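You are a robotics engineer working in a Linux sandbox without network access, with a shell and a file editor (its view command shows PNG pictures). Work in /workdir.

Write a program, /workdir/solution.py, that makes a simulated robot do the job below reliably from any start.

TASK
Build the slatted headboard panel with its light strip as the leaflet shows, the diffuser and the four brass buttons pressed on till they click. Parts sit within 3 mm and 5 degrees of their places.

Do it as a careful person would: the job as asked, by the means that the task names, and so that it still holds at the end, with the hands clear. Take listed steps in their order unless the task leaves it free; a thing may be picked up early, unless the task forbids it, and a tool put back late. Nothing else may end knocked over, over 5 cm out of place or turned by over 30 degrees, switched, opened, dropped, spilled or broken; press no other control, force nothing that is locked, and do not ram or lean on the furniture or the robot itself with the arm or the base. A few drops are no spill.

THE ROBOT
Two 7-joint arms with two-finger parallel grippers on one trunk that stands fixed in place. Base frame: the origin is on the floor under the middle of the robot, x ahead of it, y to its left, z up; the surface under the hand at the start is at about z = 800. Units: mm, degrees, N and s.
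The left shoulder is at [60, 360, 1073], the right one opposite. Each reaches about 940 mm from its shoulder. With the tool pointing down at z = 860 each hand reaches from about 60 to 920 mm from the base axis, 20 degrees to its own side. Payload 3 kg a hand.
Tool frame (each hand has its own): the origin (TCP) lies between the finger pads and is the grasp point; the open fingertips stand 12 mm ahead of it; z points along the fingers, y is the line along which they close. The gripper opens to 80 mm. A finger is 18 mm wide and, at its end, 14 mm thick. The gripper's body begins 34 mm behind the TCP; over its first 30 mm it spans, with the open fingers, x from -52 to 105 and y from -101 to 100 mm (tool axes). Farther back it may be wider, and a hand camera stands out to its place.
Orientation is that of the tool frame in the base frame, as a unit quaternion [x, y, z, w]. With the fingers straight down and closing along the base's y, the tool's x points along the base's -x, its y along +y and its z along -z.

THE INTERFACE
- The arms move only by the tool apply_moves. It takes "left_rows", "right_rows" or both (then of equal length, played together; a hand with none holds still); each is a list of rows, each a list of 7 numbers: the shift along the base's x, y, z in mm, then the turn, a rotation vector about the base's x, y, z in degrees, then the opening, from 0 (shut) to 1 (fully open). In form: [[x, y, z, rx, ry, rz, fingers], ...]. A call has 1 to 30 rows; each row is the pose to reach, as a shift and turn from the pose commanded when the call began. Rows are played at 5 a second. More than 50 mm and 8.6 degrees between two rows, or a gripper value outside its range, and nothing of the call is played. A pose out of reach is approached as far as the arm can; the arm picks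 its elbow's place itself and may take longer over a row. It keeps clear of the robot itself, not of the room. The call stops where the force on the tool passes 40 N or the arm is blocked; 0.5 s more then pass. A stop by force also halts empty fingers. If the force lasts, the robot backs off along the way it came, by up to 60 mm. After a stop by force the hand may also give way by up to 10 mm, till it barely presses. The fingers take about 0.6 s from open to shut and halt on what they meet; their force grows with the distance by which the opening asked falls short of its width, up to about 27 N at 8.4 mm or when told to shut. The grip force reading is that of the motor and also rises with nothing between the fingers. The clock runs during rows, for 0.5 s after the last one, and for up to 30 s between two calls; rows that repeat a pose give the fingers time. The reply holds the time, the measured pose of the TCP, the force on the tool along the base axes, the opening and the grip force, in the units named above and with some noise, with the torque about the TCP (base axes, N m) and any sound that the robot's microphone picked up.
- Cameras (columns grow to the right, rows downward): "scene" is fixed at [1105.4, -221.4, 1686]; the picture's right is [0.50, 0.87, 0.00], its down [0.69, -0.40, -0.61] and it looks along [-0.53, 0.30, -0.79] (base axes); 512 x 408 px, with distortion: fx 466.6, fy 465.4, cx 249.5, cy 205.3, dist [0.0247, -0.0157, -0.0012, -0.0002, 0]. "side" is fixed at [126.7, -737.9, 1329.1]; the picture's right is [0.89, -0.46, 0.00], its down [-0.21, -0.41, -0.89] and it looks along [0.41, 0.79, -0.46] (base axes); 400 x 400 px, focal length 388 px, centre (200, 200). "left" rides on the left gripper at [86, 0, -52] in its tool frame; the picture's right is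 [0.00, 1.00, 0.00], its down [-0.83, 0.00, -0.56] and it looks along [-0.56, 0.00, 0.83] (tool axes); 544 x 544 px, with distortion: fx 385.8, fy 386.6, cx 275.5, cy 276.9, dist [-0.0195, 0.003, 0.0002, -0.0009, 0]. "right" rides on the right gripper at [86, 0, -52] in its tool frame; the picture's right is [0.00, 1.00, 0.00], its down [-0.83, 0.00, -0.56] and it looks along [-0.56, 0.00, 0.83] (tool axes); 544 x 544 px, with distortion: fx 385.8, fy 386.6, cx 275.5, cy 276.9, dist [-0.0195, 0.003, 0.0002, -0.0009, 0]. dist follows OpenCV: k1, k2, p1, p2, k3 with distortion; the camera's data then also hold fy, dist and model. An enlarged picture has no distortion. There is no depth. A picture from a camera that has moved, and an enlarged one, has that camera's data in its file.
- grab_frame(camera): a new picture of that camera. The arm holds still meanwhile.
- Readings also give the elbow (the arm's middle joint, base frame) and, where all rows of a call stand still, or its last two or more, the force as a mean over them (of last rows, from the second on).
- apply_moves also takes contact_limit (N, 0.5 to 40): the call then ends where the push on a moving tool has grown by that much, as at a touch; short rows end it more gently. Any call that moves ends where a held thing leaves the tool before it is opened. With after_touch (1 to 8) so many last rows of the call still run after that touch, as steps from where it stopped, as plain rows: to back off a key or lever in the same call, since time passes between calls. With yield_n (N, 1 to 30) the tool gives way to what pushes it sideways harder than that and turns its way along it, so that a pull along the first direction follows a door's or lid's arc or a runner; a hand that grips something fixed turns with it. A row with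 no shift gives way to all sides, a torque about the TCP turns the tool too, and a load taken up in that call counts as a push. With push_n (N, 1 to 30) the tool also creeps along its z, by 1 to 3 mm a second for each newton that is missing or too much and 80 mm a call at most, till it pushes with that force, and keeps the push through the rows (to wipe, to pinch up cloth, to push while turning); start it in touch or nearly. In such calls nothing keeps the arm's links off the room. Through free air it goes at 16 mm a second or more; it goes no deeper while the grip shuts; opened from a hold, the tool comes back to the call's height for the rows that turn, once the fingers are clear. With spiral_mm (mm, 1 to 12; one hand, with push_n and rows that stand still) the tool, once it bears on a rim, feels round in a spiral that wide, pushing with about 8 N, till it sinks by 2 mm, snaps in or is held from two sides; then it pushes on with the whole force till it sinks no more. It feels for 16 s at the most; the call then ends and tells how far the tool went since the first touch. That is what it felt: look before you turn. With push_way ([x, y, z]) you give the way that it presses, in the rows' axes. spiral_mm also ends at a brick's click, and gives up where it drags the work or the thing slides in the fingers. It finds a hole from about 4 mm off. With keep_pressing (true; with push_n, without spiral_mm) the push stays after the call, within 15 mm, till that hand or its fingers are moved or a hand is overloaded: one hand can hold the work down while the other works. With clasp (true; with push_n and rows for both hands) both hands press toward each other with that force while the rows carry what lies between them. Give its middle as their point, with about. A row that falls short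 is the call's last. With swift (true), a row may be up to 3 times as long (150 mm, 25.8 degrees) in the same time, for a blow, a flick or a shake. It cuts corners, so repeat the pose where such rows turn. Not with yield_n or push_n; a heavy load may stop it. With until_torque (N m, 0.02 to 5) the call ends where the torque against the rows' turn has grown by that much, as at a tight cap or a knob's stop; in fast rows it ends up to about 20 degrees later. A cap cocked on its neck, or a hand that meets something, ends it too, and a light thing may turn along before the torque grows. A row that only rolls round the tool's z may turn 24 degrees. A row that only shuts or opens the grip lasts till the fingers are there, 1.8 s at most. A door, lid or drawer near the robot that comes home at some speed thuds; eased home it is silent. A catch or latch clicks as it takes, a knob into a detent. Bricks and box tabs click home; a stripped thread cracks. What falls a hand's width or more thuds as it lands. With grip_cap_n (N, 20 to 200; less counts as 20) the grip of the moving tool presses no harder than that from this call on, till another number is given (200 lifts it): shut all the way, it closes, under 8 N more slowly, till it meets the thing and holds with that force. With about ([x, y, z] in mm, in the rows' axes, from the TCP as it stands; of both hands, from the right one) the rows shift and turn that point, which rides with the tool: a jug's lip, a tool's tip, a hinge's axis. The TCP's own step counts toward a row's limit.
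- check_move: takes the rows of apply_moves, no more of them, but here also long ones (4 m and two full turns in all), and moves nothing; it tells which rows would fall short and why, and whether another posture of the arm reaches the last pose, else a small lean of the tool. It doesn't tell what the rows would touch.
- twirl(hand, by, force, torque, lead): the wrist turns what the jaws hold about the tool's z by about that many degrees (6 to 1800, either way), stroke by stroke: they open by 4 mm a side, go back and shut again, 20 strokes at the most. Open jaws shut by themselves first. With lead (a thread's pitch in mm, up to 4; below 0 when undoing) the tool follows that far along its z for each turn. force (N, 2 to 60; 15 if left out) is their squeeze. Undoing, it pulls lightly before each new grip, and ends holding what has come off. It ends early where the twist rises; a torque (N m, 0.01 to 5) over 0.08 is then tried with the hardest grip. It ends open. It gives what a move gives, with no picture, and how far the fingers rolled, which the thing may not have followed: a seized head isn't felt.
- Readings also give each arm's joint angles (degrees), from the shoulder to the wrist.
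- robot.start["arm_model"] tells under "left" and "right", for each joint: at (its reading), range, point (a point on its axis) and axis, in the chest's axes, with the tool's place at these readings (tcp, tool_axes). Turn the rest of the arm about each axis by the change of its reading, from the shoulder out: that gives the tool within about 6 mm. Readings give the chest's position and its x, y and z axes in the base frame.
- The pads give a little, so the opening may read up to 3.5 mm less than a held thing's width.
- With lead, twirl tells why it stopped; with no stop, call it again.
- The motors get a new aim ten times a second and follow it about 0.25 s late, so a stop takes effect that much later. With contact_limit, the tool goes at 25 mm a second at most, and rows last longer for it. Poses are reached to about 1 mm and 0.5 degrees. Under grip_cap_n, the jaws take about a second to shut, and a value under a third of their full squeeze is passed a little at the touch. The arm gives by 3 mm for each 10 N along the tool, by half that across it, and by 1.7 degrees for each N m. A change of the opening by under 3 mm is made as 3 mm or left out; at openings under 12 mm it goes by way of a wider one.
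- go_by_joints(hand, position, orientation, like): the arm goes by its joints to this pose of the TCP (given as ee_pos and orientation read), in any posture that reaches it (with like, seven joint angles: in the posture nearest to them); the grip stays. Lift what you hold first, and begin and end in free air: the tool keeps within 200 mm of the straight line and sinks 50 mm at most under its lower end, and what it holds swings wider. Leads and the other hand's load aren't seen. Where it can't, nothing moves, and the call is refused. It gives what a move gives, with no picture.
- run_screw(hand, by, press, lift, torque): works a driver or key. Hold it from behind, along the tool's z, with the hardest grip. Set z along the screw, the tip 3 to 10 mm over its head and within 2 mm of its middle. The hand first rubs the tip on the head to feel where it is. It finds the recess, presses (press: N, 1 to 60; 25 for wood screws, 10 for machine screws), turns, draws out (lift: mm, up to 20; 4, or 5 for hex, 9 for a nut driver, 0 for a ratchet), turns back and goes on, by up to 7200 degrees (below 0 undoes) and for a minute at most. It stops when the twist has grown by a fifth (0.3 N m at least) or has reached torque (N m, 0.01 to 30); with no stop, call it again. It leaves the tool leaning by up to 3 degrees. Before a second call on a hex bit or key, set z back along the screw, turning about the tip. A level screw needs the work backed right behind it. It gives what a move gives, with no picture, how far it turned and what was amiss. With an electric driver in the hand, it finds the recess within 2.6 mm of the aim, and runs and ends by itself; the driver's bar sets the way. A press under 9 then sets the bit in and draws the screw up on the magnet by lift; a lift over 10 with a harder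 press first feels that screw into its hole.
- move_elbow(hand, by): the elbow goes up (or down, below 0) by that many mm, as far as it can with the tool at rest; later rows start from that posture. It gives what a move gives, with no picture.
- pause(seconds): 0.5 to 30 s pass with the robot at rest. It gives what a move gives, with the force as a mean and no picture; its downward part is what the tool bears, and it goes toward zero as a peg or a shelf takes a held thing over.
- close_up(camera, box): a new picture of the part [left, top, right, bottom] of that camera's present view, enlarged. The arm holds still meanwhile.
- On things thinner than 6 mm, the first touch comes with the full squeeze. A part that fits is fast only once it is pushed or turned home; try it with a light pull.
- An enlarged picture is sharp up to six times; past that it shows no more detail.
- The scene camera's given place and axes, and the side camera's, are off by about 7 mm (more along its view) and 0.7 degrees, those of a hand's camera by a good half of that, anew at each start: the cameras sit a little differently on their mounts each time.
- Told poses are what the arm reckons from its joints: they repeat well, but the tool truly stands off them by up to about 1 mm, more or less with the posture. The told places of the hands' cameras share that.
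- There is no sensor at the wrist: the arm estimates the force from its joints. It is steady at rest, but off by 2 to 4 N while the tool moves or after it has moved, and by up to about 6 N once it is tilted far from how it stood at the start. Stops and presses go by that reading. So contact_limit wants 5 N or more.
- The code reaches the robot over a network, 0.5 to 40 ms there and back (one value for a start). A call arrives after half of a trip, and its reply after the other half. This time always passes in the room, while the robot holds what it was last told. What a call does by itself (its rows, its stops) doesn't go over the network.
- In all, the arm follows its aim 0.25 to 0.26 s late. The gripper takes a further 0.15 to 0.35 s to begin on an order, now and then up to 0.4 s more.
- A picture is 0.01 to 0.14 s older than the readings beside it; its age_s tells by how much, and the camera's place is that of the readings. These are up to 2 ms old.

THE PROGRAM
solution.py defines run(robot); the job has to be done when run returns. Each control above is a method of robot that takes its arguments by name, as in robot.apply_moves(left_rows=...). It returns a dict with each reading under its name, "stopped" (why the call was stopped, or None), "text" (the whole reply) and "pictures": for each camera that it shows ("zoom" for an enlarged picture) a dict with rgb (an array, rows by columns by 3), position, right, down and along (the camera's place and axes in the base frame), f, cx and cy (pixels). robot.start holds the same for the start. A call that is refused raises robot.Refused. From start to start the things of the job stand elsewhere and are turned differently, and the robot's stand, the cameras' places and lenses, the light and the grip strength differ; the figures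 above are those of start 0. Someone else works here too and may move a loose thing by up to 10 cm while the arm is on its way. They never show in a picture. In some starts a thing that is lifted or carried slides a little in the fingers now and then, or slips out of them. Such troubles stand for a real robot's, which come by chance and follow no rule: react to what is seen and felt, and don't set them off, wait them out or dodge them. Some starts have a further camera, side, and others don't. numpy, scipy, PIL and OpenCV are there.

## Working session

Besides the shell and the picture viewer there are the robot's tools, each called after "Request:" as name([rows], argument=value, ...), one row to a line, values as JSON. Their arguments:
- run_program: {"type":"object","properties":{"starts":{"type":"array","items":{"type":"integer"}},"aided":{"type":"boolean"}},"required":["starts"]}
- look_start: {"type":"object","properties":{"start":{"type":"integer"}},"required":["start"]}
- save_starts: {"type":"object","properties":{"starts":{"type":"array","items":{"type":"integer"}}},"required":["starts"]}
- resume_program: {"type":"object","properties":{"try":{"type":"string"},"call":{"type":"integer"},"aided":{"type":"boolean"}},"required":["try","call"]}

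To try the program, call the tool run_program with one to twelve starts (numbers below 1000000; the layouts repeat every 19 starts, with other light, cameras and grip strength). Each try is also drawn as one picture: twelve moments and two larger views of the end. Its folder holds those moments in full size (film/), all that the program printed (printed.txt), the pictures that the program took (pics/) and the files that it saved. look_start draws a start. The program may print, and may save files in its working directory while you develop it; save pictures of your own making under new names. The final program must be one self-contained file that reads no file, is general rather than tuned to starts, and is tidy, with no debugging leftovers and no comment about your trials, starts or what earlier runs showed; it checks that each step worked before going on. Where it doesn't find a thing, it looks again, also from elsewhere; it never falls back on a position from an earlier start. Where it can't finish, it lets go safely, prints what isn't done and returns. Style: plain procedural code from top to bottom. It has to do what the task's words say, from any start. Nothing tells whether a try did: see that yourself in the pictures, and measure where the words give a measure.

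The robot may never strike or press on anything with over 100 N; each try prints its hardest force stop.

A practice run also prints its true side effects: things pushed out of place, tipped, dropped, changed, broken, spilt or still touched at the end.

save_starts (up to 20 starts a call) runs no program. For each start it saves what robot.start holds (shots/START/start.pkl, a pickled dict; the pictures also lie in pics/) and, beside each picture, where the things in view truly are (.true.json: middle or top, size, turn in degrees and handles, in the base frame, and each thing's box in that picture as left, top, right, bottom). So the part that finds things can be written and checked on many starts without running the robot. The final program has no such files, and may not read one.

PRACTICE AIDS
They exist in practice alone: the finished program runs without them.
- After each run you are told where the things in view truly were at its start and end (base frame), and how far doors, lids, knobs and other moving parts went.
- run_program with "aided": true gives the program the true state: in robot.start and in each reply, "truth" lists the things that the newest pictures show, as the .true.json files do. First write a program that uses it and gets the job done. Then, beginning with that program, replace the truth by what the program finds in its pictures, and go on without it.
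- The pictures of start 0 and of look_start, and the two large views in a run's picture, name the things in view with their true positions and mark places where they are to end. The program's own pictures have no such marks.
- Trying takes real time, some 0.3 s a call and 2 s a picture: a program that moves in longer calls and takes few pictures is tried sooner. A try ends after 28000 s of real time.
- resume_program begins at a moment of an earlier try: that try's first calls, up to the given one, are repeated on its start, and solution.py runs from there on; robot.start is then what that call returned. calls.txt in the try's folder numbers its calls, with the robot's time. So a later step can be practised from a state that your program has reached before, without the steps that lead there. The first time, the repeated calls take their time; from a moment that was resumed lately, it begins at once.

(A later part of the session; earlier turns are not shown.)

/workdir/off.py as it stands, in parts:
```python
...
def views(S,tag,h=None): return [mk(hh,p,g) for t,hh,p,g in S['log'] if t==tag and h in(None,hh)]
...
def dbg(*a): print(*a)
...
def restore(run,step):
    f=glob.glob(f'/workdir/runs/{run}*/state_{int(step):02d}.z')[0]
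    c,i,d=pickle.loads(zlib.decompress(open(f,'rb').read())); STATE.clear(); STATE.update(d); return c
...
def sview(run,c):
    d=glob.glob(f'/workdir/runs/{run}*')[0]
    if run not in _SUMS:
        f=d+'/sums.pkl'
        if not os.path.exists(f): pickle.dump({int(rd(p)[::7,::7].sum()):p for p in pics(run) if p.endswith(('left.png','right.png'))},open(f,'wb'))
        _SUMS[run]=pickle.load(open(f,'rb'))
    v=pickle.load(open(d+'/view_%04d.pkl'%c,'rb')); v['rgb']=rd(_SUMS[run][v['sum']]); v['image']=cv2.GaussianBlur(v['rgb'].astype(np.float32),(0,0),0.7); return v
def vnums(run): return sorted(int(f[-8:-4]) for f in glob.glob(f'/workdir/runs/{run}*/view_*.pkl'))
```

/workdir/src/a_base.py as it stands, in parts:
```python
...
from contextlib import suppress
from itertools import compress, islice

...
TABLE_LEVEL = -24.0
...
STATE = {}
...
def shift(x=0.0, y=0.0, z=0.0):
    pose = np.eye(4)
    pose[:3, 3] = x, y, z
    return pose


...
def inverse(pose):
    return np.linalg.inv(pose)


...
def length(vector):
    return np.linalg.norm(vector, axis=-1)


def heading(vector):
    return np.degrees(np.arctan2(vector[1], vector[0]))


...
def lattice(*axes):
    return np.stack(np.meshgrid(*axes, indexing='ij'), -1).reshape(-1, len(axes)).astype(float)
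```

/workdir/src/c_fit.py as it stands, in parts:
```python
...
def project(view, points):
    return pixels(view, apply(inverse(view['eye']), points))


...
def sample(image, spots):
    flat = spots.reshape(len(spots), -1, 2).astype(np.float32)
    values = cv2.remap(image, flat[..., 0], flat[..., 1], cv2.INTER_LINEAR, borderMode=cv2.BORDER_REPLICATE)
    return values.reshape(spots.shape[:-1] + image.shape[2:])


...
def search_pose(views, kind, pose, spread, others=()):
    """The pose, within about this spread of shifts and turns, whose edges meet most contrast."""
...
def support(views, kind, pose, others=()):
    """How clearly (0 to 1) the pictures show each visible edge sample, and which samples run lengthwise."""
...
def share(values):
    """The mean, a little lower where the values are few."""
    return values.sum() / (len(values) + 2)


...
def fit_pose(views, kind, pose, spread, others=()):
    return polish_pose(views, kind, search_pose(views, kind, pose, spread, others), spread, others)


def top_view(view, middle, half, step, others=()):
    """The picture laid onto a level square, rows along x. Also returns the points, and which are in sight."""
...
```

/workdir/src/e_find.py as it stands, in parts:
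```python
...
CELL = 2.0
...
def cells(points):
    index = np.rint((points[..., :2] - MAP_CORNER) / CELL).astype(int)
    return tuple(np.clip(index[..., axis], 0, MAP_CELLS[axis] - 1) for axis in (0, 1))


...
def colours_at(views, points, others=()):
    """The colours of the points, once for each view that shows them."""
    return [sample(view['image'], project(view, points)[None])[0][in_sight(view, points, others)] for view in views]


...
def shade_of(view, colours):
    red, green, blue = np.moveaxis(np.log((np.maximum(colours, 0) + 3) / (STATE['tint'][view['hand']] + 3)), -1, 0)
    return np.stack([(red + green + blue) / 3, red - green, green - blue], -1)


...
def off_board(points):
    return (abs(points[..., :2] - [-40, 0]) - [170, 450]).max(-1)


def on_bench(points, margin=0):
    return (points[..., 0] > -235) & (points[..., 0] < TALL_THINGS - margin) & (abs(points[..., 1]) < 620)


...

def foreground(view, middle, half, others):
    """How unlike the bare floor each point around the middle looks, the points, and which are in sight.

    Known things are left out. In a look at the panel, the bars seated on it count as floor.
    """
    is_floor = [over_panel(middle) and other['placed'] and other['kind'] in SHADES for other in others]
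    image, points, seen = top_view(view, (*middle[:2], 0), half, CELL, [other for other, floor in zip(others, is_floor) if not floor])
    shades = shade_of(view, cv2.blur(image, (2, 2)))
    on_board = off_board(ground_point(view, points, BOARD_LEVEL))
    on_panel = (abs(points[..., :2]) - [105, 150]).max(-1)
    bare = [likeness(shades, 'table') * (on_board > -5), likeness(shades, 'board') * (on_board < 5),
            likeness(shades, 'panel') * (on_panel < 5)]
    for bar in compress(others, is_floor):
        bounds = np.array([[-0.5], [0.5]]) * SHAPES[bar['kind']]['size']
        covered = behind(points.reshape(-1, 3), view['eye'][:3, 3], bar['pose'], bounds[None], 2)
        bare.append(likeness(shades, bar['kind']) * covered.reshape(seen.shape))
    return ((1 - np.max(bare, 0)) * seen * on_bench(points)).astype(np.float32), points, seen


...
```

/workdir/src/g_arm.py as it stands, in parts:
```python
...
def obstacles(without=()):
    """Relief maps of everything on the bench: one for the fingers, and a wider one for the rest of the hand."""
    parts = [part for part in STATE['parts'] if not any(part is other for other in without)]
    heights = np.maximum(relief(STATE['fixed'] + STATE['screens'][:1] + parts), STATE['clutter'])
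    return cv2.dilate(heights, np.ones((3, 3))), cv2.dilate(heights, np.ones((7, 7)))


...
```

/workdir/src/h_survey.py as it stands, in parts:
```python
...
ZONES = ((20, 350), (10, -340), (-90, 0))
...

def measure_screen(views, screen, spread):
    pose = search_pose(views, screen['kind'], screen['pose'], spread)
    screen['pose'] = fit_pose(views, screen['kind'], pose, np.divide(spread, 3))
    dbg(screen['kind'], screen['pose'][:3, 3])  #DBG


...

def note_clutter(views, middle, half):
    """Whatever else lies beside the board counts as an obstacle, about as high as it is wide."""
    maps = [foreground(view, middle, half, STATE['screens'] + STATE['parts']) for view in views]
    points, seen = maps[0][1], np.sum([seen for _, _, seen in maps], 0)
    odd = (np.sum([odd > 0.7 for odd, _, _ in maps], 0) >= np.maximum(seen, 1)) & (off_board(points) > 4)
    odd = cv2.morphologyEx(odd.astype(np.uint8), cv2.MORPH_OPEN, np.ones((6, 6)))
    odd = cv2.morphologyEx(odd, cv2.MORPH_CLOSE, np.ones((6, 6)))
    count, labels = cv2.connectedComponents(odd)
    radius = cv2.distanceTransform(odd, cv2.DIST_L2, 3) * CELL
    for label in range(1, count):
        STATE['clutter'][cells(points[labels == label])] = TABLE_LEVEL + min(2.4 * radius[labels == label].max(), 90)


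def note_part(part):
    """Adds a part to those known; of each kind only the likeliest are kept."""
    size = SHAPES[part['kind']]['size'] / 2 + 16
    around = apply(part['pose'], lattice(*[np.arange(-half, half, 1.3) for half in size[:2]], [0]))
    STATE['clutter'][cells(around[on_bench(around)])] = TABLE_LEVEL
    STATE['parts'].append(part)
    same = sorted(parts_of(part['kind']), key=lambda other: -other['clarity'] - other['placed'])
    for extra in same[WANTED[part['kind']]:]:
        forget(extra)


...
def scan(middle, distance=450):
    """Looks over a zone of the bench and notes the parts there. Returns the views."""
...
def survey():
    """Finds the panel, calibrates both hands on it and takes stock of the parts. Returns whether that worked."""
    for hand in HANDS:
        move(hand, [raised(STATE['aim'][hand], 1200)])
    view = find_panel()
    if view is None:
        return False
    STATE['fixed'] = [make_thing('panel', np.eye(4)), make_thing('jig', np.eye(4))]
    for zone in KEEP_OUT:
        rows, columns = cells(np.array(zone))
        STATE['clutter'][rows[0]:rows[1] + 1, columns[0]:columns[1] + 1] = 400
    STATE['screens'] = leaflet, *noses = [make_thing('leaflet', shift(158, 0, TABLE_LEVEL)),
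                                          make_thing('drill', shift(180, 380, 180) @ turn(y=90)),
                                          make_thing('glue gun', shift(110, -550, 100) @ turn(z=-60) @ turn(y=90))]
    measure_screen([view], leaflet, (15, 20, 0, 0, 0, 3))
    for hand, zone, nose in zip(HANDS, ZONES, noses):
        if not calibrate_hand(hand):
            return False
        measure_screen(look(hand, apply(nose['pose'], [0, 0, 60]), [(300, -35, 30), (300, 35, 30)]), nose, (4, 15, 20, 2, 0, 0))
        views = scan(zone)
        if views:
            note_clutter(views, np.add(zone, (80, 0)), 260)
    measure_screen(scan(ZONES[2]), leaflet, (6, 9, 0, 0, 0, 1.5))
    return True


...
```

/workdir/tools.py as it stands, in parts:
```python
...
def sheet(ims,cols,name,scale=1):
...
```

View /workdir/v/a.png

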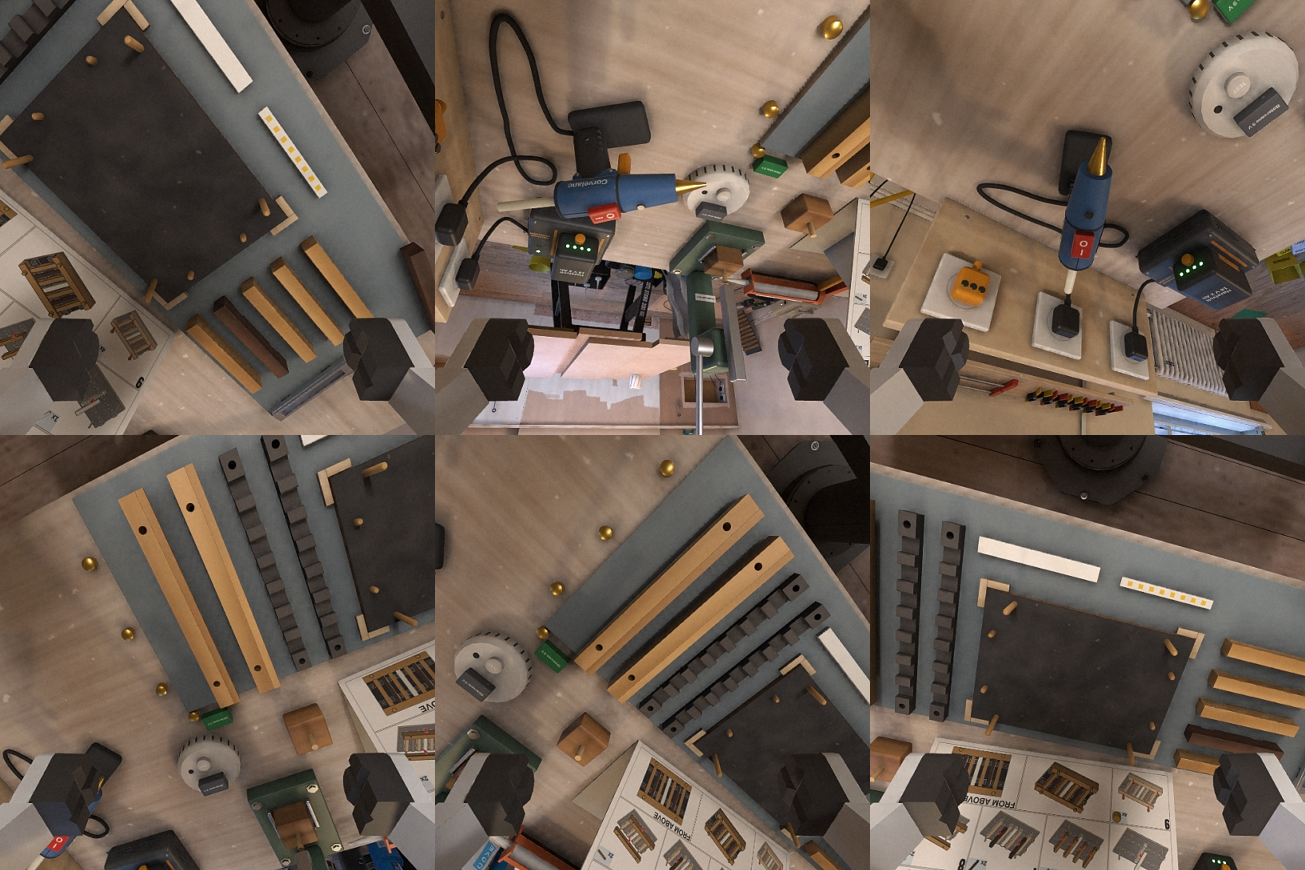

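```bash
cd /workdir; export OMP_NUM_THREADS=1; cat > t18.py <<'E'
from off import *
from itertools import combinations
import sys
def sweep(views, middle, half, step=1.0, win=9):
    levels=np.arange(TABLE_LEVEL, 80, 2.0); out=[]
    offsets = np.arange(-half, half + step / 2, step)
    for level in levels:
        points = lattice(middle[0] + offsets, middle[1] + offsets, [level]).reshape(len(offsets), -1, 3)
        layers=[]
        for view in views:
            sp=project(view,points); im=np.log(sample(view['image'],sp)+8)
            d=im-cv2.GaussianBlur(im,(0,0),2.0)
            layers.append((d,cv2.blur((d*d).sum(2),(win,win))))
        m=[cv2.blur((a*b).sum(2),(win,win))/(0.5*(ea+eb)+0.002) for (a,ea),(b,eb) in combinations(layers,2)]
        out.append(np.mean(m,0))
    out=np.array(out); return levels[out.argmax(0)],out.max(0),points
ims=[]
for run in ('016_start62','016_start75','016_start66'):
    restore(run,0)
    n=[k for k in vnums(run) if 35<k<50][:4]; V=[sview(run,k) for k in n]
    for vs in (V[2:],[V[0],V[2],V[3]]):
        t=time.time(); z,m,p=sweep(vs,(220,-370),150); print(time.time()-t)
        im=cv2.applyColorMap(np.clip((z+24)*3,0,255).astype(np.uint8),cv2.COLORMAP_JET)[:,:,::-1].copy(); im[m<0.6]=0
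        ims.append(im[::-1,::-1])
    ims.append(np.clip(top_view(V[3],(220,-370,0),150,1.0)[0],0,255).astype(np.uint8)[::-1,::-1])
sheet(ims,3,'v/a.png',1.3)
E
python t18.py
```

```text
0.9716129302978516
1.5446140766143799
0.918931245803833
1.4520337581634521
0.8284177780151367
1.3846895694732666
```

View /workdir/v/a.png

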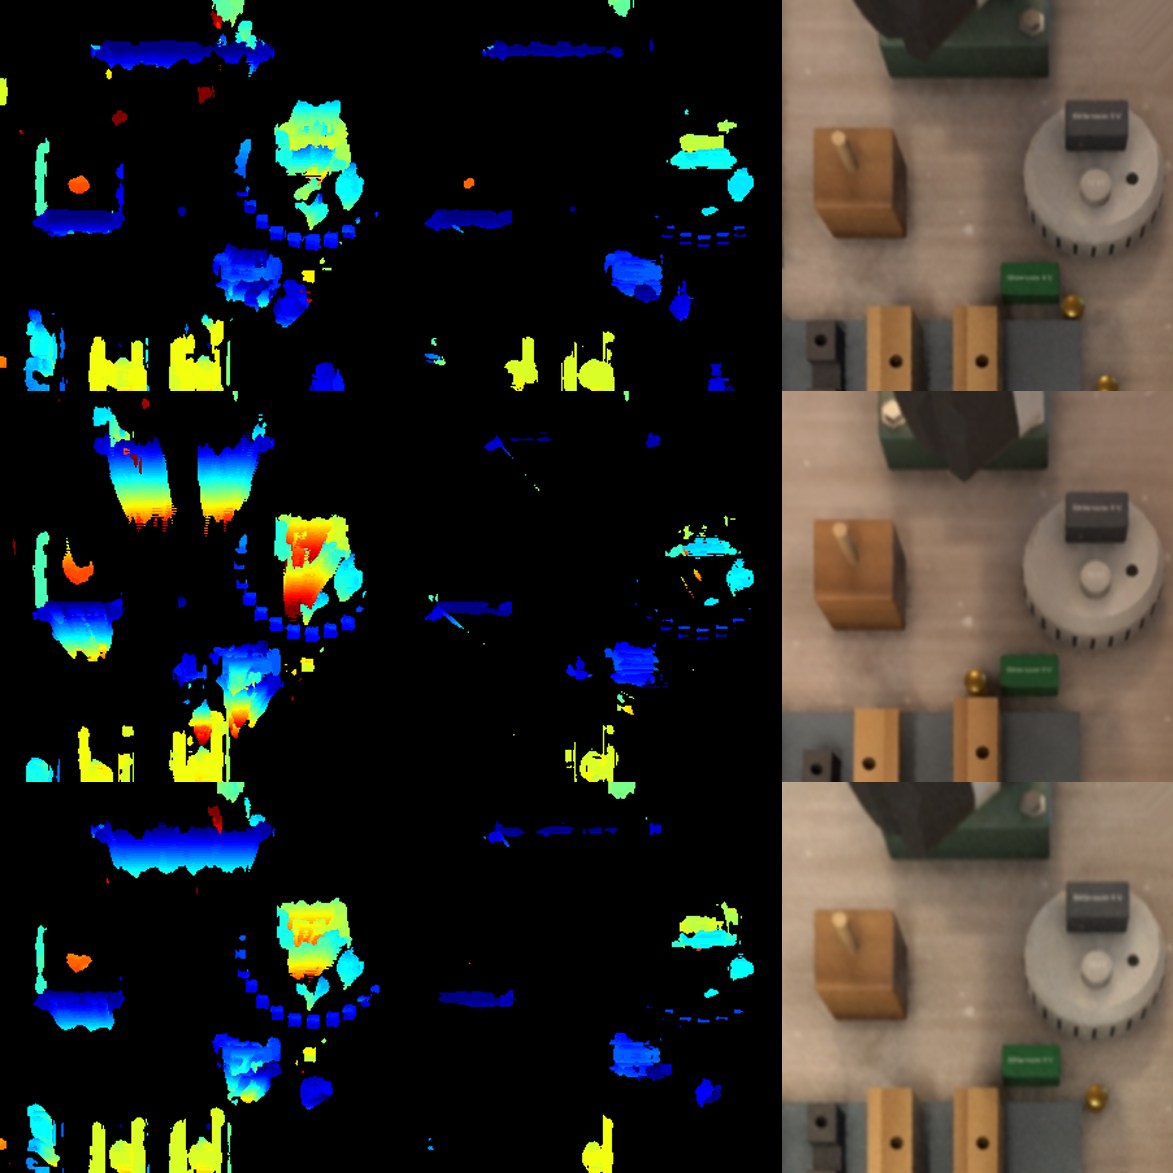

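```bash
cd /workdir; export OMP_NUM_THREADS=1; cat > t18.py <<'E'
from off import *
def stereo_heights(views, middle, half):
    levels, matches = np.arange(TABLE_LEVEL, 90, 2.0), []
    for level in levels:
        a, b = (np.log(top_view(view, (*middle, level), half, 1.0)[0] + 8) for view in views[:2])
        a, b = (layer - cv2.GaussianBlur(layer, (0, 0), 2) for layer in (a, b))
        matches.append(2 * cv2.blur((a * b).sum(2), (11, 11)) / (cv2.blur((a * a + b * b).sum(2), (11, 11)) + 0.003))
    heights = levels[np.argmax(matches, 0)]
    rivals = np.where(abs(levels[:, None, None] - heights) > 9, matches, 0).max(0)
    sure = (np.max(matches, 0) > np.maximum(rivals + 0.25, 0.6)).astype(np.uint8)
    return np.where(cv2.erode(sure, None), heights, np.nan)
ims=[]
for run in ['016_start%d'%s for s in (58,62,63,65,66,67,68,69,70,71,75,78)]:
    restore(run,0)
    n=[k for k in vnums(run) if 35<k<50][:4]; V=[sview(run,k) for k in n]
    t=time.time(); z=stereo_heights(V[2:],(220,-370),150)
    im=cv2.applyColorMap(np.clip((np.nan_to_num(z)+24)*3,0,255).astype(np.uint8),cv2.COLORMAP_JET)[:,:,::-1].copy(); im[np.isnan(z)]=0
    ims.append(im[::-1,::-1])
    def top(x0,x1,y0,y1): 
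        w=z[x0-70:x1-70,y0+520:y1+520]; w=w[~np.isnan(w)]; return (len(w),w.max(),np.percentile(w,95)) if len(w) else None
    print(run,n,round(time.time()-t,1),top(140,172,-432,-382),top(180,282,-505,-403),top(200,268,-305,-237))
sheet(ims,4,'v/a.png',1)
E
python t18.py
```

```text
016_start58 [36, 38, 40, 42] 2.3 (69, np.float64(-6.0), np.float64(-6.0)) (1417, np.float64(86.0), np.float64(22.0)) (502, np.float64(44.0), np.float64(44.0))
016_start62 [36, 38, 40, 42] 1.9 (109, np.float64(0.0), np.float64(-6.0)) (1499, np.float64(24.0), np.float64(22.0)) (495, np.float64(44.0), np.float64(44.0))
016_start63 [36, 38, 40, 42] 2.0 (474, np.float64(2.0), np.float64(-4.0)) (1918, np.float64(26.0), np.float64(22.0)) (563, np.float64(42.0), np.float64(40.0))
016_start65 [36, 38, 41, 43] 2.0 (89, np.float64(-8.0), np.float64(-8.0)) (1109, np.float64(66.0), np.float64(21.199999999999818)) (376, np.float64(44.0), np.float64(44.0))
016_start66 [36, 38, 40, 42] 1.9 (155, np.float64(4.0), np.float64(-6.0)) (1436, np.float64(28.0), np.float64(24.0)) (442, np.float64(44.0), np.float64(42.0))
016_start67 [36, 39, 41, 43] 2.0 (99, np.float64(-6.0), np.float64(-6.0)) (1280, np.float64(22.0), np.float64(12.0)) (462, np.float64(44.0), np.float64(42.0))
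016_start68 [36, 38, 40, 42] 1.9 (300, np.float64(-4.0), np.float64(-6.0)) (1762, np.float64(26.0), np.float64(24.0)) (433, np.float64(44.0), np.float64(44.0))
016_start69 [36, 38, 40, 42] 1.8 (173, np.float64(0.0), np.float64(-6.0)) (1383, np.float64(24.0), np.float64(18.0)) (393, np.float64(42.0), np.float64(16.0))
016_start70 [36, 39, 41, 43] 1.9 (203, np.float64(6.0), np.float64(-2.2000000000000455)) (1276, np.float64(30.0), np.float64(22.0)) (528, np.float64(44.0), np.float64(44.0))
016_start71 [36, 38, 40, 42] 2.0 (97, np.float64(-4.0), np.float64(-4.0)) (1266, np.float64(86.0), np.float64(22.0)) (561, np.float64(44.0), np.float64(44.0))
016_start75 [36, 38, 40, 42] 1.9 (184, np.float64(0.0), np.float64(-4.0)) (1299, np.float64(48.0), np.float64(26.0)) (643, np.float64(44.0), np.float64(44.0))
016_start78 [37, 39, 41, 43] 1.8 (103, np.float64(-4.0), np.float64(-4.0)) (989, np.float64(32.0), np.float64(24.0)) (270, np.float64(46.0), np.float64(46.0))
```

View /workdir/v/a.png

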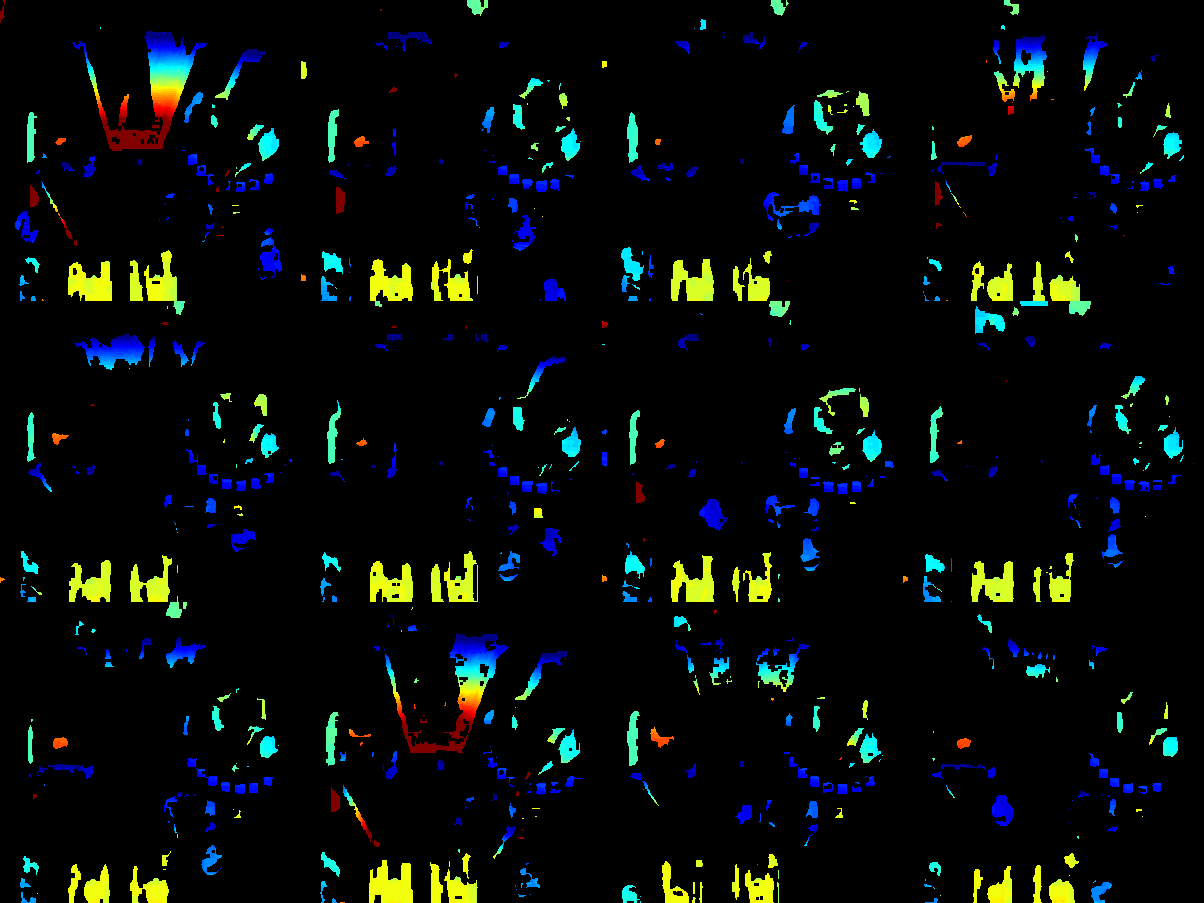

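```bash
cd /workdir; export OMP_NUM_THREADS=1; cat > t18.py <<'E'
from off import *
def stereo_heights(views, middle, half):
    """The heights of the marks and edges that two views show alike, and TABLE_LEVEL elsewhere, cell by cell."""
    baseline = (views[0]['eye'] - views[1]['eye'])[:3, 3] * [1, 1, 0]
    step, points = baseline / length(baseline), top_view(views[0], (*middle, 0), half, CELL)[1]
    levels, matches = np.arange(TABLE_LEVEL, 90, 2.0), []
    for level in levels:
        a, b = (np.subtract(*(np.log(sample(view['image'], project(view, points + way * step + [0, 0, level])) + 8) for way in (-1, 1)))
                for view in views)
        matches.append(2 * cv2.blur((a * b).sum(2), (5, 5)) / (cv2.blur((a * a + b * b).sum(2), (5, 5)) + 0.008))
    heights = levels[np.argmax(matches, 0)]
    rivals = np.where(abs(levels[:, None, None] - heights) > 9, matches, 0).max(0)
    return np.where(np.max(matches, 0) > np.maximum(rivals + 0.2, 0.65), heights, TABLE_LEVEL)
ims=[]
for run in ['016_start%d'%s for s in (58,62,63,65,66,67,68,69,70,71,75,78)]:
    restore(run,0)
    n=[k for k in vnums(run) if 35<k<50][:4]; V=[sview(run,k) for k in n]
    t=time.time(); z=stereo_heights(V[2:],(220,-370),150); z=cv2.erode(z.astype(np.float32),np.ones((2,2)))
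    z=cv2.resize(z,None,fx=2,fy=2,interpolation=0)
    im=cv2.applyColorMap(np.clip((z+24)*3,0,255).astype(np.uint8),cv2.COLORMAP_JET)[:,:,::-1].copy(); im[z==-24]=0
    ims.append(im[::-1,::-1])
    def top(x0,x1,y0,y1): 
        w=z[x0-70:x1-70:2,y0+520:y1+520:2]; return np.sort(w.ravel())[::-1][[0,2,5,10]]
    print(run,n,round(time.time()-t,1),top(140,172,-432,-382),top(180,282,-505,-403),top(200,268,-305,-237))
sheet(ims,4,'v/a.png',1)
E
python t18.py
```

```text
016_start58 [36, 38, 40, 42] 0.4 [-6. -6. -6. -6.] [26. 26. 24. 24.] [44. 44. 44. 44.]
016_start62 [36, 38, 40, 42] 0.4 [-4. -4. -4. -4.] [24. 24. 24. 24.] [44. 44. 44. 44.]
016_start63 [36, 38, 40, 42] 0.4 [-2. -6. -6. -6.] [26. 22. 22. 22.] [42. 42. 42. 42.]
016_start65 [36, 38, 41, 43] 0.4 [-6. -6. -6. -8.] [24. 24. 24. 24.] [44. 44. 44. 44.]
016_start66 [36, 38, 40, 42] 0.4 [-6. -6. -6. -6.] [26. 24. 24. 24.] [88. 44. 42. 42.]
016_start67 [36, 39, 41, 43] 0.3 [-6. -6. -6. -6.] [26. 22. 22. 22.] [44. 44. 44. 42.]
016_start68 [36, 38, 40, 42] 0.3 [-4. -6. -6. -6.] [24. 24. 24. 24.] [44. 44. 44. 42.]
016_start69 [36, 38, 40, 42] 0.3 [-6. -6. -6. -6.] [46. 24. 22. 22.] [44. 42. 42. 42.]
016_start70 [36, 39, 41, 43] 0.4 [-4. -6. -6. -6.] [24. 24. 24. 24.] [44. 44. 44. 44.]
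016_start71 [36, 38, 40, 42] 0.4 [-4. -4. -4. -4.] [26. 26. 26. 24.] [44. 44. 44. 44.]
016_start75 [36, 38, 40, 42] 0.4 [-4. -4. -4. -6.] [26. 26. 26. 26.] [46. 44. 44. 44.]
016_start78 [37, 39, 41, 43] 0.4 [-4. -4. -6. -6.] [26. 26. 26. 26.] [46. 46. 44. 44.]
```

View /workdir/v/a.png

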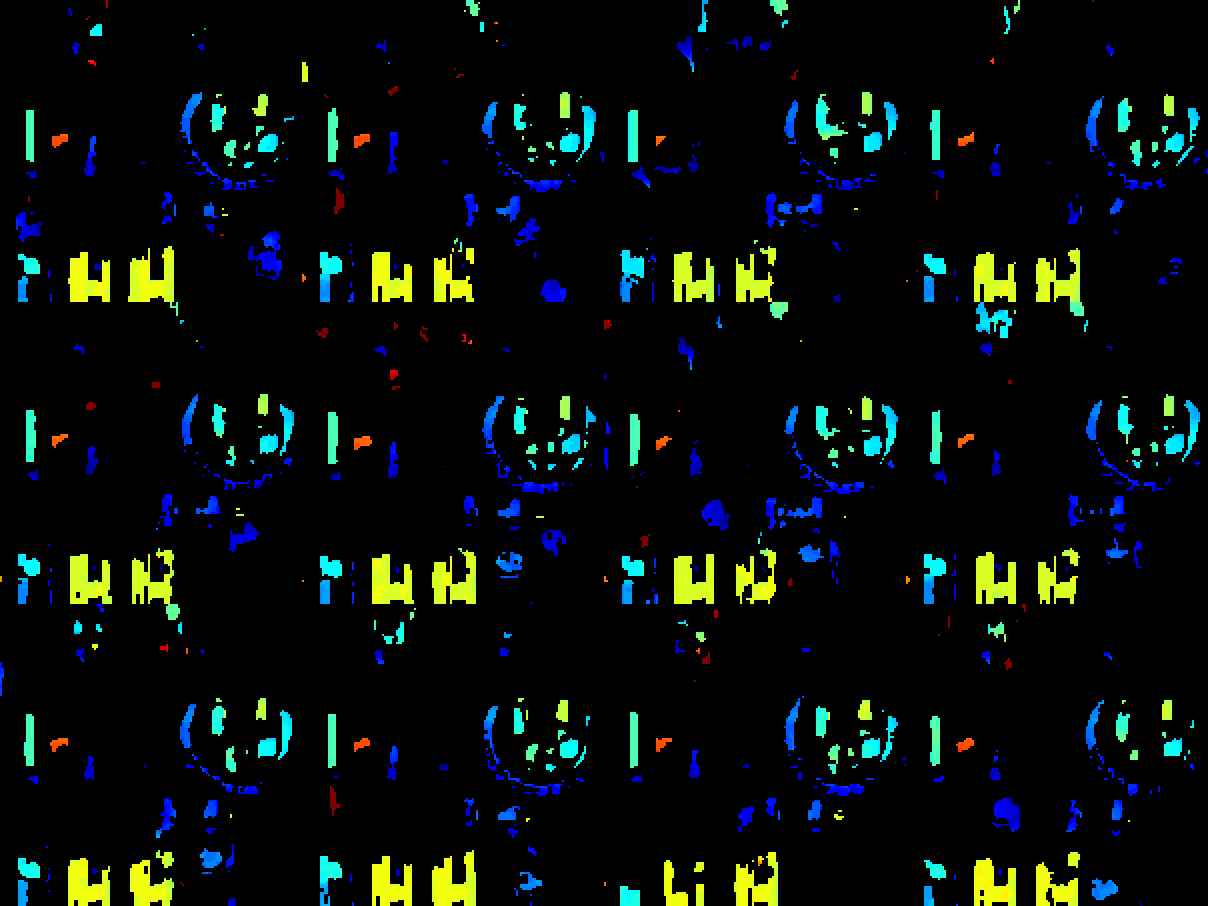

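```bash
cd /workdir; export OMP_NUM_THREADS=1; cp -r src v/src_016; python - <<'E'
import re
def sub(f,a,b,n=1):
    s=open('src/'+f).read(); assert s.count(a)>=1,(f,a); open('src/'+f,'w').write(s.replace(a,b) if n==0 else s.replace(a,b,n))
s=open('src/h_survey.py').read()
i=s.index('def note_clutter'); j=s.index('def note_part')
s=s[:i]+'''def stereo_heights(views, points):
    """How high the marks and edges over these points lie that two views show alike; elsewhere, the table's level."""
    baseline = (views[0]['eye'] - views[-1]['eye'])[:3, 3] * [1, 1, 0]
    step, levels, matches = baseline / (length(baseline) + 1e-9), np.arange(TABLE_LEVEL, 120, 2), []
    for level in levels:
        spots = points * [1, 1, 0] + [0, 0, level]
        a, b = (np.log((sample(view['image'], project(view, spots - step)) + 8)
                       / (sample(view['image'], project(view, spots + step)) + 8)) for view in (views[0], views[-1]))
        matches.append(2 * cv2.blur((a * b).sum(2), (5, 5)) / (cv2.blur((a * a + b * b).sum(2), (5, 5)) + 0.008))
    heights = levels[np.argmax(matches, 0)]
    rivals = np.where(abs(levels[:, None, None] - heights) > 9, matches, 0).max(0)
    return cv2.erode(np.where(np.max(matches, 0) > np.maximum(rivals + 0.2, 0.65), heights, TABLE_LEVEL), np.ones((2, 2)))


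def note_clutter(views, middle, half):
    """Whatever else lies beside the board counts as an obstacle."""
    maps = [foreground(view, middle, half, STATE['screens'] + STATE['parts'], TABLE_LEVEL + rise)
            for view in views for rise in (2, 14)]
    points, seen = maps[0][1], np.sum([seen for _, _, seen in maps], 0)
    odd = (np.sum([odd > 0.6 for odd, _, _ in maps], 0) >= np.maximum(seen, 2)) & (off_board(points) > 4)
    odd = cv2.morphologyEx(odd.astype(np.uint8), cv2.MORPH_OPEN, np.ones((5, 5)))
    heights = stereo_heights(views, points)
    for contour in cv2.findContours(odd, cv2.RETR_EXTERNAL, cv2.CHAIN_APPROX_SIMPLE)[0]:
        patch = cv2.fillConvexPoly(np.zeros_like(odd), cv2.convexHull(contour), 1)
        least = TABLE_LEVEL + 0.8 * CELL * cv2.distanceTransform(patch, cv2.DIST_L2, 3).max()
        np.maximum.at(STATE['clutter'], cells(points[patch > 0]), max(np.sort(heights[patch > 0])[-5:][0], least))


'''+s[j:]
open('src/h_survey.py','w').write(s)
sub('e_find.py','def foreground(view, middle, half, others):','def foreground(view, middle, half, others, level=0):')
sub('e_find.py','''    image, points, seen = top_view(view, (*middle[:2], 0), half, CELL, [other for other, floor in zip(others, is_floor) if not floor])
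''','''    masks = [other for other, floor in zip(others, is_floor) if not floor]
    image, points, seen = top_view(view, (*middle[:2], level), half, CELL, masks)
''')
sub('h_survey.py','''def measure_screen(views, screen, spread):
    pose = search_pose(views, screen['kind'], screen['pose'], spread)
    screen['pose'] = fit_pose(views, screen['kind'], pose, np.divide(spread, 3))
    dbg(screen['kind'], screen['pose'][:3, 3])  #DBG
''','''def measure_screen(views, screen, spread, leads=((0, 0),)):
    """Fits something tall, starting at each of these shifts from where it is thought to be."""
    kind = screen['kind']
    poses = [search_pose(views, kind, shift(*lead) @ screen['pose'], spread) for lead in leads]
    poses = [fit_pose(views, kind, pose, np.divide(spread, 3)) for pose in poses]
    screen['pose'] = max(poses, key=lambda pose: share(support(views, kind, pose)[0]))
    dbg(screen['kind'], screen['pose'][:3, 3], heading(screen['pose'][:, 0]), share(support(views, kind, screen['pose'])[0]))  #DBG
''')
sub('h_survey.py',"measure_screen([view], leaflet, (15, 20, 0, 0, 0, 3))","measure_screen([view], leaflet, (7, 10, 0, 0, 0, 2.5), lattice(range(-15, 46, 15), range(-60, 61, 20)))")
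sub('h_survey.py',"measure_screen(scan(ZONES[2]), leaflet, (6, 9, 0, 0, 0, 1.5))","measure_screen(scan(ZONES[2]), leaflet, (5, 7, 0, 0, 0, 1.5), lattice((-12, 0, 12), (-15, 0, 15)))")
E
cat > t19.py <<'E'
from off import *
ims=[]
for run in ['016_start%d'%s for s in (58,62,63,65,66,67,68,69,70,71,75,78)]:
    restore(run,0); N=vnums(run); V=[sview(run,k) for k in N if k<52]
    t=time.time(); leaf=STATE['screens'][0]; old=leaf['pose'][:3,3].round(); leaf['pose']=shift(158,0,TABLE_LEVEL)
    v=V[0]; P=inverse(STATE['frame']['left']); v={**v,**{k:STATE['frame']['left']@v[k] for k in('told','eye','tool')}}
    v['eye']=v['told']
    print(run,old,end=' ')
    measure_screen([v], leaf, (7, 10, 0, 0, 0, 2.5), lattice(range(-15, 46, 15), range(-60, 61, 20)))
    n=[k for k in N if 35<k<50]; W=[sview(run,k) for k in n]
    print(' '*30,end='');measure_screen(W[4:6], leaf, (5, 7, 0, 0, 0, 1.5), lattice((-12, 0, 12), (-15, 0, 15)))
    STATE['clutter'][STATE['clutter']<300]=TABLE_LEVEL
    note_clutter(W[2:4],np.add(ZONES[1],(80,0)),260)
    H=obstacles()[0]
    im=cv2.applyColorMap(np.clip((H+24)*3,0,255).astype(np.uint8),cv2.COLORMAP_JET)[:,:,::-1].copy()
    ims.append(im[290:420,140:350][::-1,::-1])
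print(time.time()-t)
sheet(ims,3,'v/a.png',2)
E
python t19.py
```

```text
016_start58 [141.   1. -24.] leaflet [141.47   3.38 -24.  ] 0.14680562025968635 0.8239718505905734
                              leaflet [140.55   0.96 -24.  ] -0.13490648421937262 0.8975274332338384
016_start62 [157.   1. -24.] leaflet [154.6   -2.19 -24.  ] 4.001857346085534 0.9275164912869304
                              leaflet [156.73   0.74 -24.  ] 3.6971750819826084 0.9015429606638318
016_start63 [167.  17. -24.] leaflet [164.47  13.61 -24.  ] 0.06663835402788872 0.9189254078628688
                              leaflet [166.55  19.57 -24.  ] 0.3307062021345539 0.8937940752688133
016_start65 [141.   2. -24.] leaflet [145.33   0.93 -24.  ] -0.12291494776037945 0.875397211746736
                              leaflet [141.     1.89 -24.  ] -0.35658627936695253 0.8139830491992908
016_start66 [162. -28. -24.] leaflet [158.41  68.17 -24.  ] 2.6351442779089815 0.8774046833297598
                              leaflet [157.83  70.2  -24.  ] 2.5080978577540907 0.8740457778681169
016_start67 [158.  21. -24.] leaflet [150.91  20.16 -24.  ] 4.94416557883886 0.8838725589471936
                              leaflet [157.97  21.18 -24.  ] 4.445613887787121 0.8972133126105228
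016_start68 [160.  -6. -24.] leaflet [153.43  -6.55 -24.  ] 3.3954532399174377 0.901222277002839
                              leaflet [160.23  -6.4  -24.  ] 2.767898280181717 0.8827066900763423
016_start69 [123. -24. -24.] leaflet [178.92  57.18 -24.  ] 1.1858114627735126 0.9299663443263565
                              leaflet [177.73  60.56 -24.  ] 0.7156583197778628 0.854211870845052
016_start70 [167.   1. -24.] leaflet [169.81   7.26 -24.  ] -0.9957848131197575 0.8395539585890165
                              leaflet [167.03   0.99 -24.  ] -1.0539782241351394 0.8425604272184961
016_start71 [140.  -1. -24.] leaflet [137.98  -3.9  -24.  ] 0.5284955877582981 0.8453887242394558
                              leaflet [140.14   0.78 -24.  ] -0.09629638789596927 0.8883715145404271
016_start75 [172.  -3. -24.] leaflet [171.5   41.67 -24.  ] -1.8645839518118807 0.8514409934141117
                              leaflet [174.02  45.3  -24.  ] -2.432119859240469 0.9064008597864877
016_start78 [171.   2. -24.] leaflet [167.62   0.97 -24.  ] 1.03066550019586 0.8053737810683729
                              leaflet [170.56   2.39 -24.  ] 0.7811290191057448 0.7856349023817607
6.164303541183472
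```

View /workdir/v/a.png

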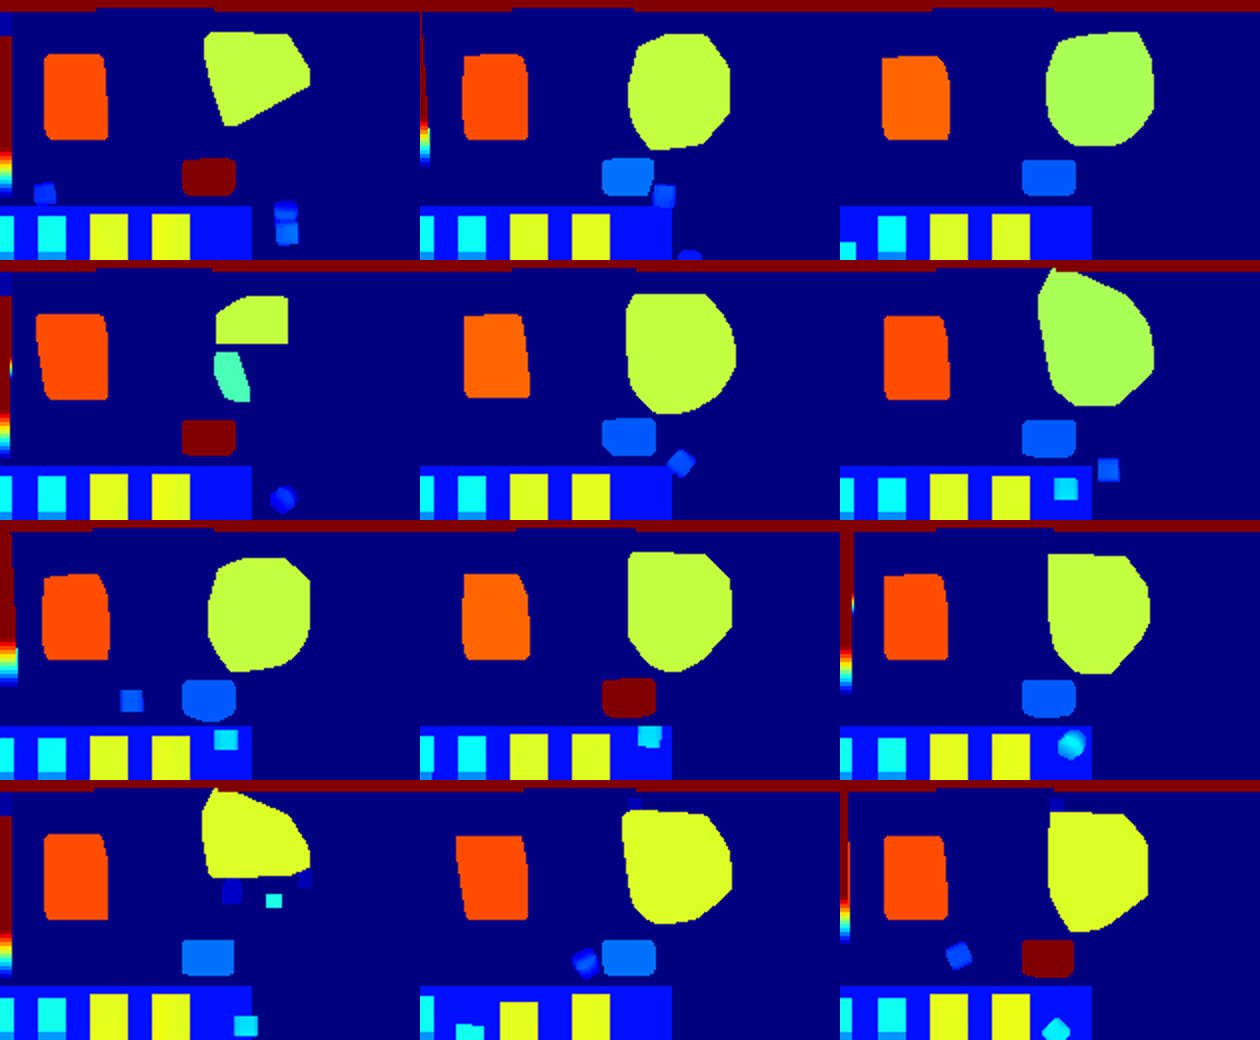

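```bash
cd /workdir; export OMP_NUM_THREADS=1; cat > t20.py <<'E'
from off import *
for run in ['016_start%d'%s for s in (58,62,63,65,66,67,68,69,70,71,75,78)]:
    restore(run,0); N=vnums(run); n=[k for k in N if 35<k<50]; W=[sview(run,k) for k in n[2:4]]
    for v in W[:1]:
        def sh(x,y,z): return shade_of(v,colours_at([v],lattice(x,y,[z]))[0])
        al=sh(range(195,215,4),range(-490,-460,4),0); tb=sh(range(150,300,6),range(-370,-320,6),-24); tb2=sh(range(-100,200,6),range(-540,-505,6),-24)
        print(run,np.median(al,0),np.median(tb,0),tb.std(0).round(3),np.median(tb2,0),tb2.std(0).round(3))
E
python t20.py
```

```text
016_start58 [0.03 0.13 0.1 ] [0.04 0.19 0.14] [0.07 0.01 0.02] [0.07 0.2  0.16] [0.07 0.01 0.01]
016_start62 [0.1  0.11 0.09] [0.04 0.18 0.14] [0.08 0.02 0.03] [-0.01  0.21  0.17] [0.05 0.01 0.02]
016_start63 [0.18 0.11 0.07] [0.1  0.18 0.12] [0.08 0.02 0.03] [0.19 0.18 0.13] [0.09 0.01 0.01]
016_start65 [0.14 0.14 0.12] [0.18 0.2  0.15] [0.09 0.01 0.02] [0.13 0.22 0.19] [0.09 0.01 0.02]
016_start66 [0.24 0.1  0.05] [0.17 0.17 0.12] [0.07 0.02 0.03] [0.1  0.19 0.16] [0.04 0.01 0.02]
016_start67 [0.05 0.11 0.07] [0.09 0.18 0.13] [0.08 0.01 0.01] [0.01 0.2  0.16] [0.08 0.01 0.02]
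016_start68 [0.19 0.11 0.08] [0.11 0.18 0.14] [0.13 0.03 0.13] [0.12 0.19 0.15] [0.05 0.01 0.01]
016_start69 [0.05 0.12 0.08] [0.01 0.18 0.13] [0.09 0.02 0.03] [-0.04  0.21  0.16] [0.06 0.01 0.02]
016_start70 [0.06 0.12 0.08] [0.03 0.19 0.14] [0.08 0.02 0.02] [-0.03  0.21  0.17] [0.05 0.01 0.02]
016_start71 [0.04 0.13 0.1 ] [0.07 0.19 0.14] [0.07 0.01 0.02] [0.07 0.21 0.17] [0.07 0.01 0.02]
016_start75 [0.05 0.12 0.08] [0.04 0.19 0.13] [0.14 0.04 0.14] [-0.02  0.22  0.17] [0.1  0.01 0.02]
016_start78 [-0.05  0.12  0.08] [-0.01  0.18  0.13] [0.12 0.03 0.09] [-0.07  0.21  0.17] [0.08 0.01 0.02]
```

```bash
cd /workdir; export OMP_NUM_THREADS=1; python - <<'E'
def sub(f,a,b,n=1):
    s=open('src/'+f).read(); assert s.count(a)>=1,(f,a); open('src/'+f,'w').write(s.replace(a,b) if n==0 else s.replace(a,b,n))
s=open('src/h_survey.py').read()
i=s.index('def note_clutter'); j=s.index('def note_part')
s=s[:i]+'''def note_clutter(views, middle, half):
    """Whatever else stands on the table counts as an obstacle."""
    odd, sightings = True, 0
    for view, rise in product(views, (2, 14)):
        image, points, seen = top_view(view, (*middle, TABLE_LEVEL + rise), half, CELL, STATE['screens'] + STATE['parts'])
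        shades, beside = shade_of(view, cv2.blur(image, (3, 3))), on_bench(points) & (off_board(points) > 4)
        unlike = length((shades - np.median(shades[seen & beside], 0)) / (0.7, 0.055, 0.09)) > 1
        odd, sightings = odd & beside & (unlike | ~seen), sightings + seen
    odd = cv2.morphologyEx((odd & (sightings > 1)).astype(np.uint8), cv2.MORPH_OPEN, np.ones((5, 5)))
    heights = stereo_heights(views, points)
    for contour in cv2.findContours(odd, cv2.RETR_EXTERNAL, cv2.CHAIN_APPROX_SIMPLE)[0]:
        patch = cv2.fillConvexPoly(np.zeros_like(odd), cv2.convexHull(contour), 1)
        width = 2 * CELL * cv2.distanceTransform(patch, cv2.DIST_L2, 3).max()
        likely = np.sort(heights[(patch > 0) & (heights < TABLE_LEVEL + 1.6 * width)], None)
        np.maximum.at(STATE['clutter'], cells(points[patch > 0]), max([*likely[-5:-4], TABLE_LEVEL + 0.3 * width]))


'''+s[j:]
open('src/h_survey.py','w').write(s)
sub('e_find.py','def foreground(view, middle, half, others, level=0):','def foreground(view, middle, half, others):')
sub('e_find.py','(*middle[:2], level), half, CELL, masks','(*middle[:2], 0), half, CELL, masks')
sub('a_base.py','compress, islice','compress, islice, product')
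sub('h_survey.py',"range(-60, 61, 20)","range(-100, 101, 20)")
E
cat > t19.py <<'E'
from off import *
ims=[]
for run in ['016_start%d'%s for s in (58,62,63,65,66,67,68,69,70,71,75,78)]:
    restore(run,0); N=vnums(run)
    n=[k for k in N if 35<k<50]; W=[sview(run,k) for k in n]
    leaf=STATE['screens'][0]; leaf['pose']=shift(158,0,TABLE_LEVEL); dbg=lambda *a:0
    measure_screen(W[4:6], leaf, (7, 10, 0, 0, 0, 2.5), lattice((-10,10), range(-20, 81, 20)))
    STATE['clutter'][STATE['clutter']<300]=TABLE_LEVEL
    note_clutter(W[2:4],np.add(ZONES[1],(80,0)),260)
    L=[sview(run,k) for k in N if k<26]; L=[v for v in L if v['hand']=='left'][-2:]
    note_clutter(L,np.add(ZONES[0],(80,0)),260)
    pickle.dump((STATE['clutter'],leaf['pose']),open('v/clutter_%s.pkl'%run[-2:],'wb'))
    H=obstacles()[0]
    im=cv2.applyColorMap(np.clip((H+24)*3,0,255).astype(np.uint8),cv2.COLORMAP_JET)[:,:,::-1].copy()
    ims.append(im[220:420,130:770][::-1,::-1])
sheet(ims,2,'v/a.png',1)
E
python t19.py >/dev/null
```

```text
(no output)
```

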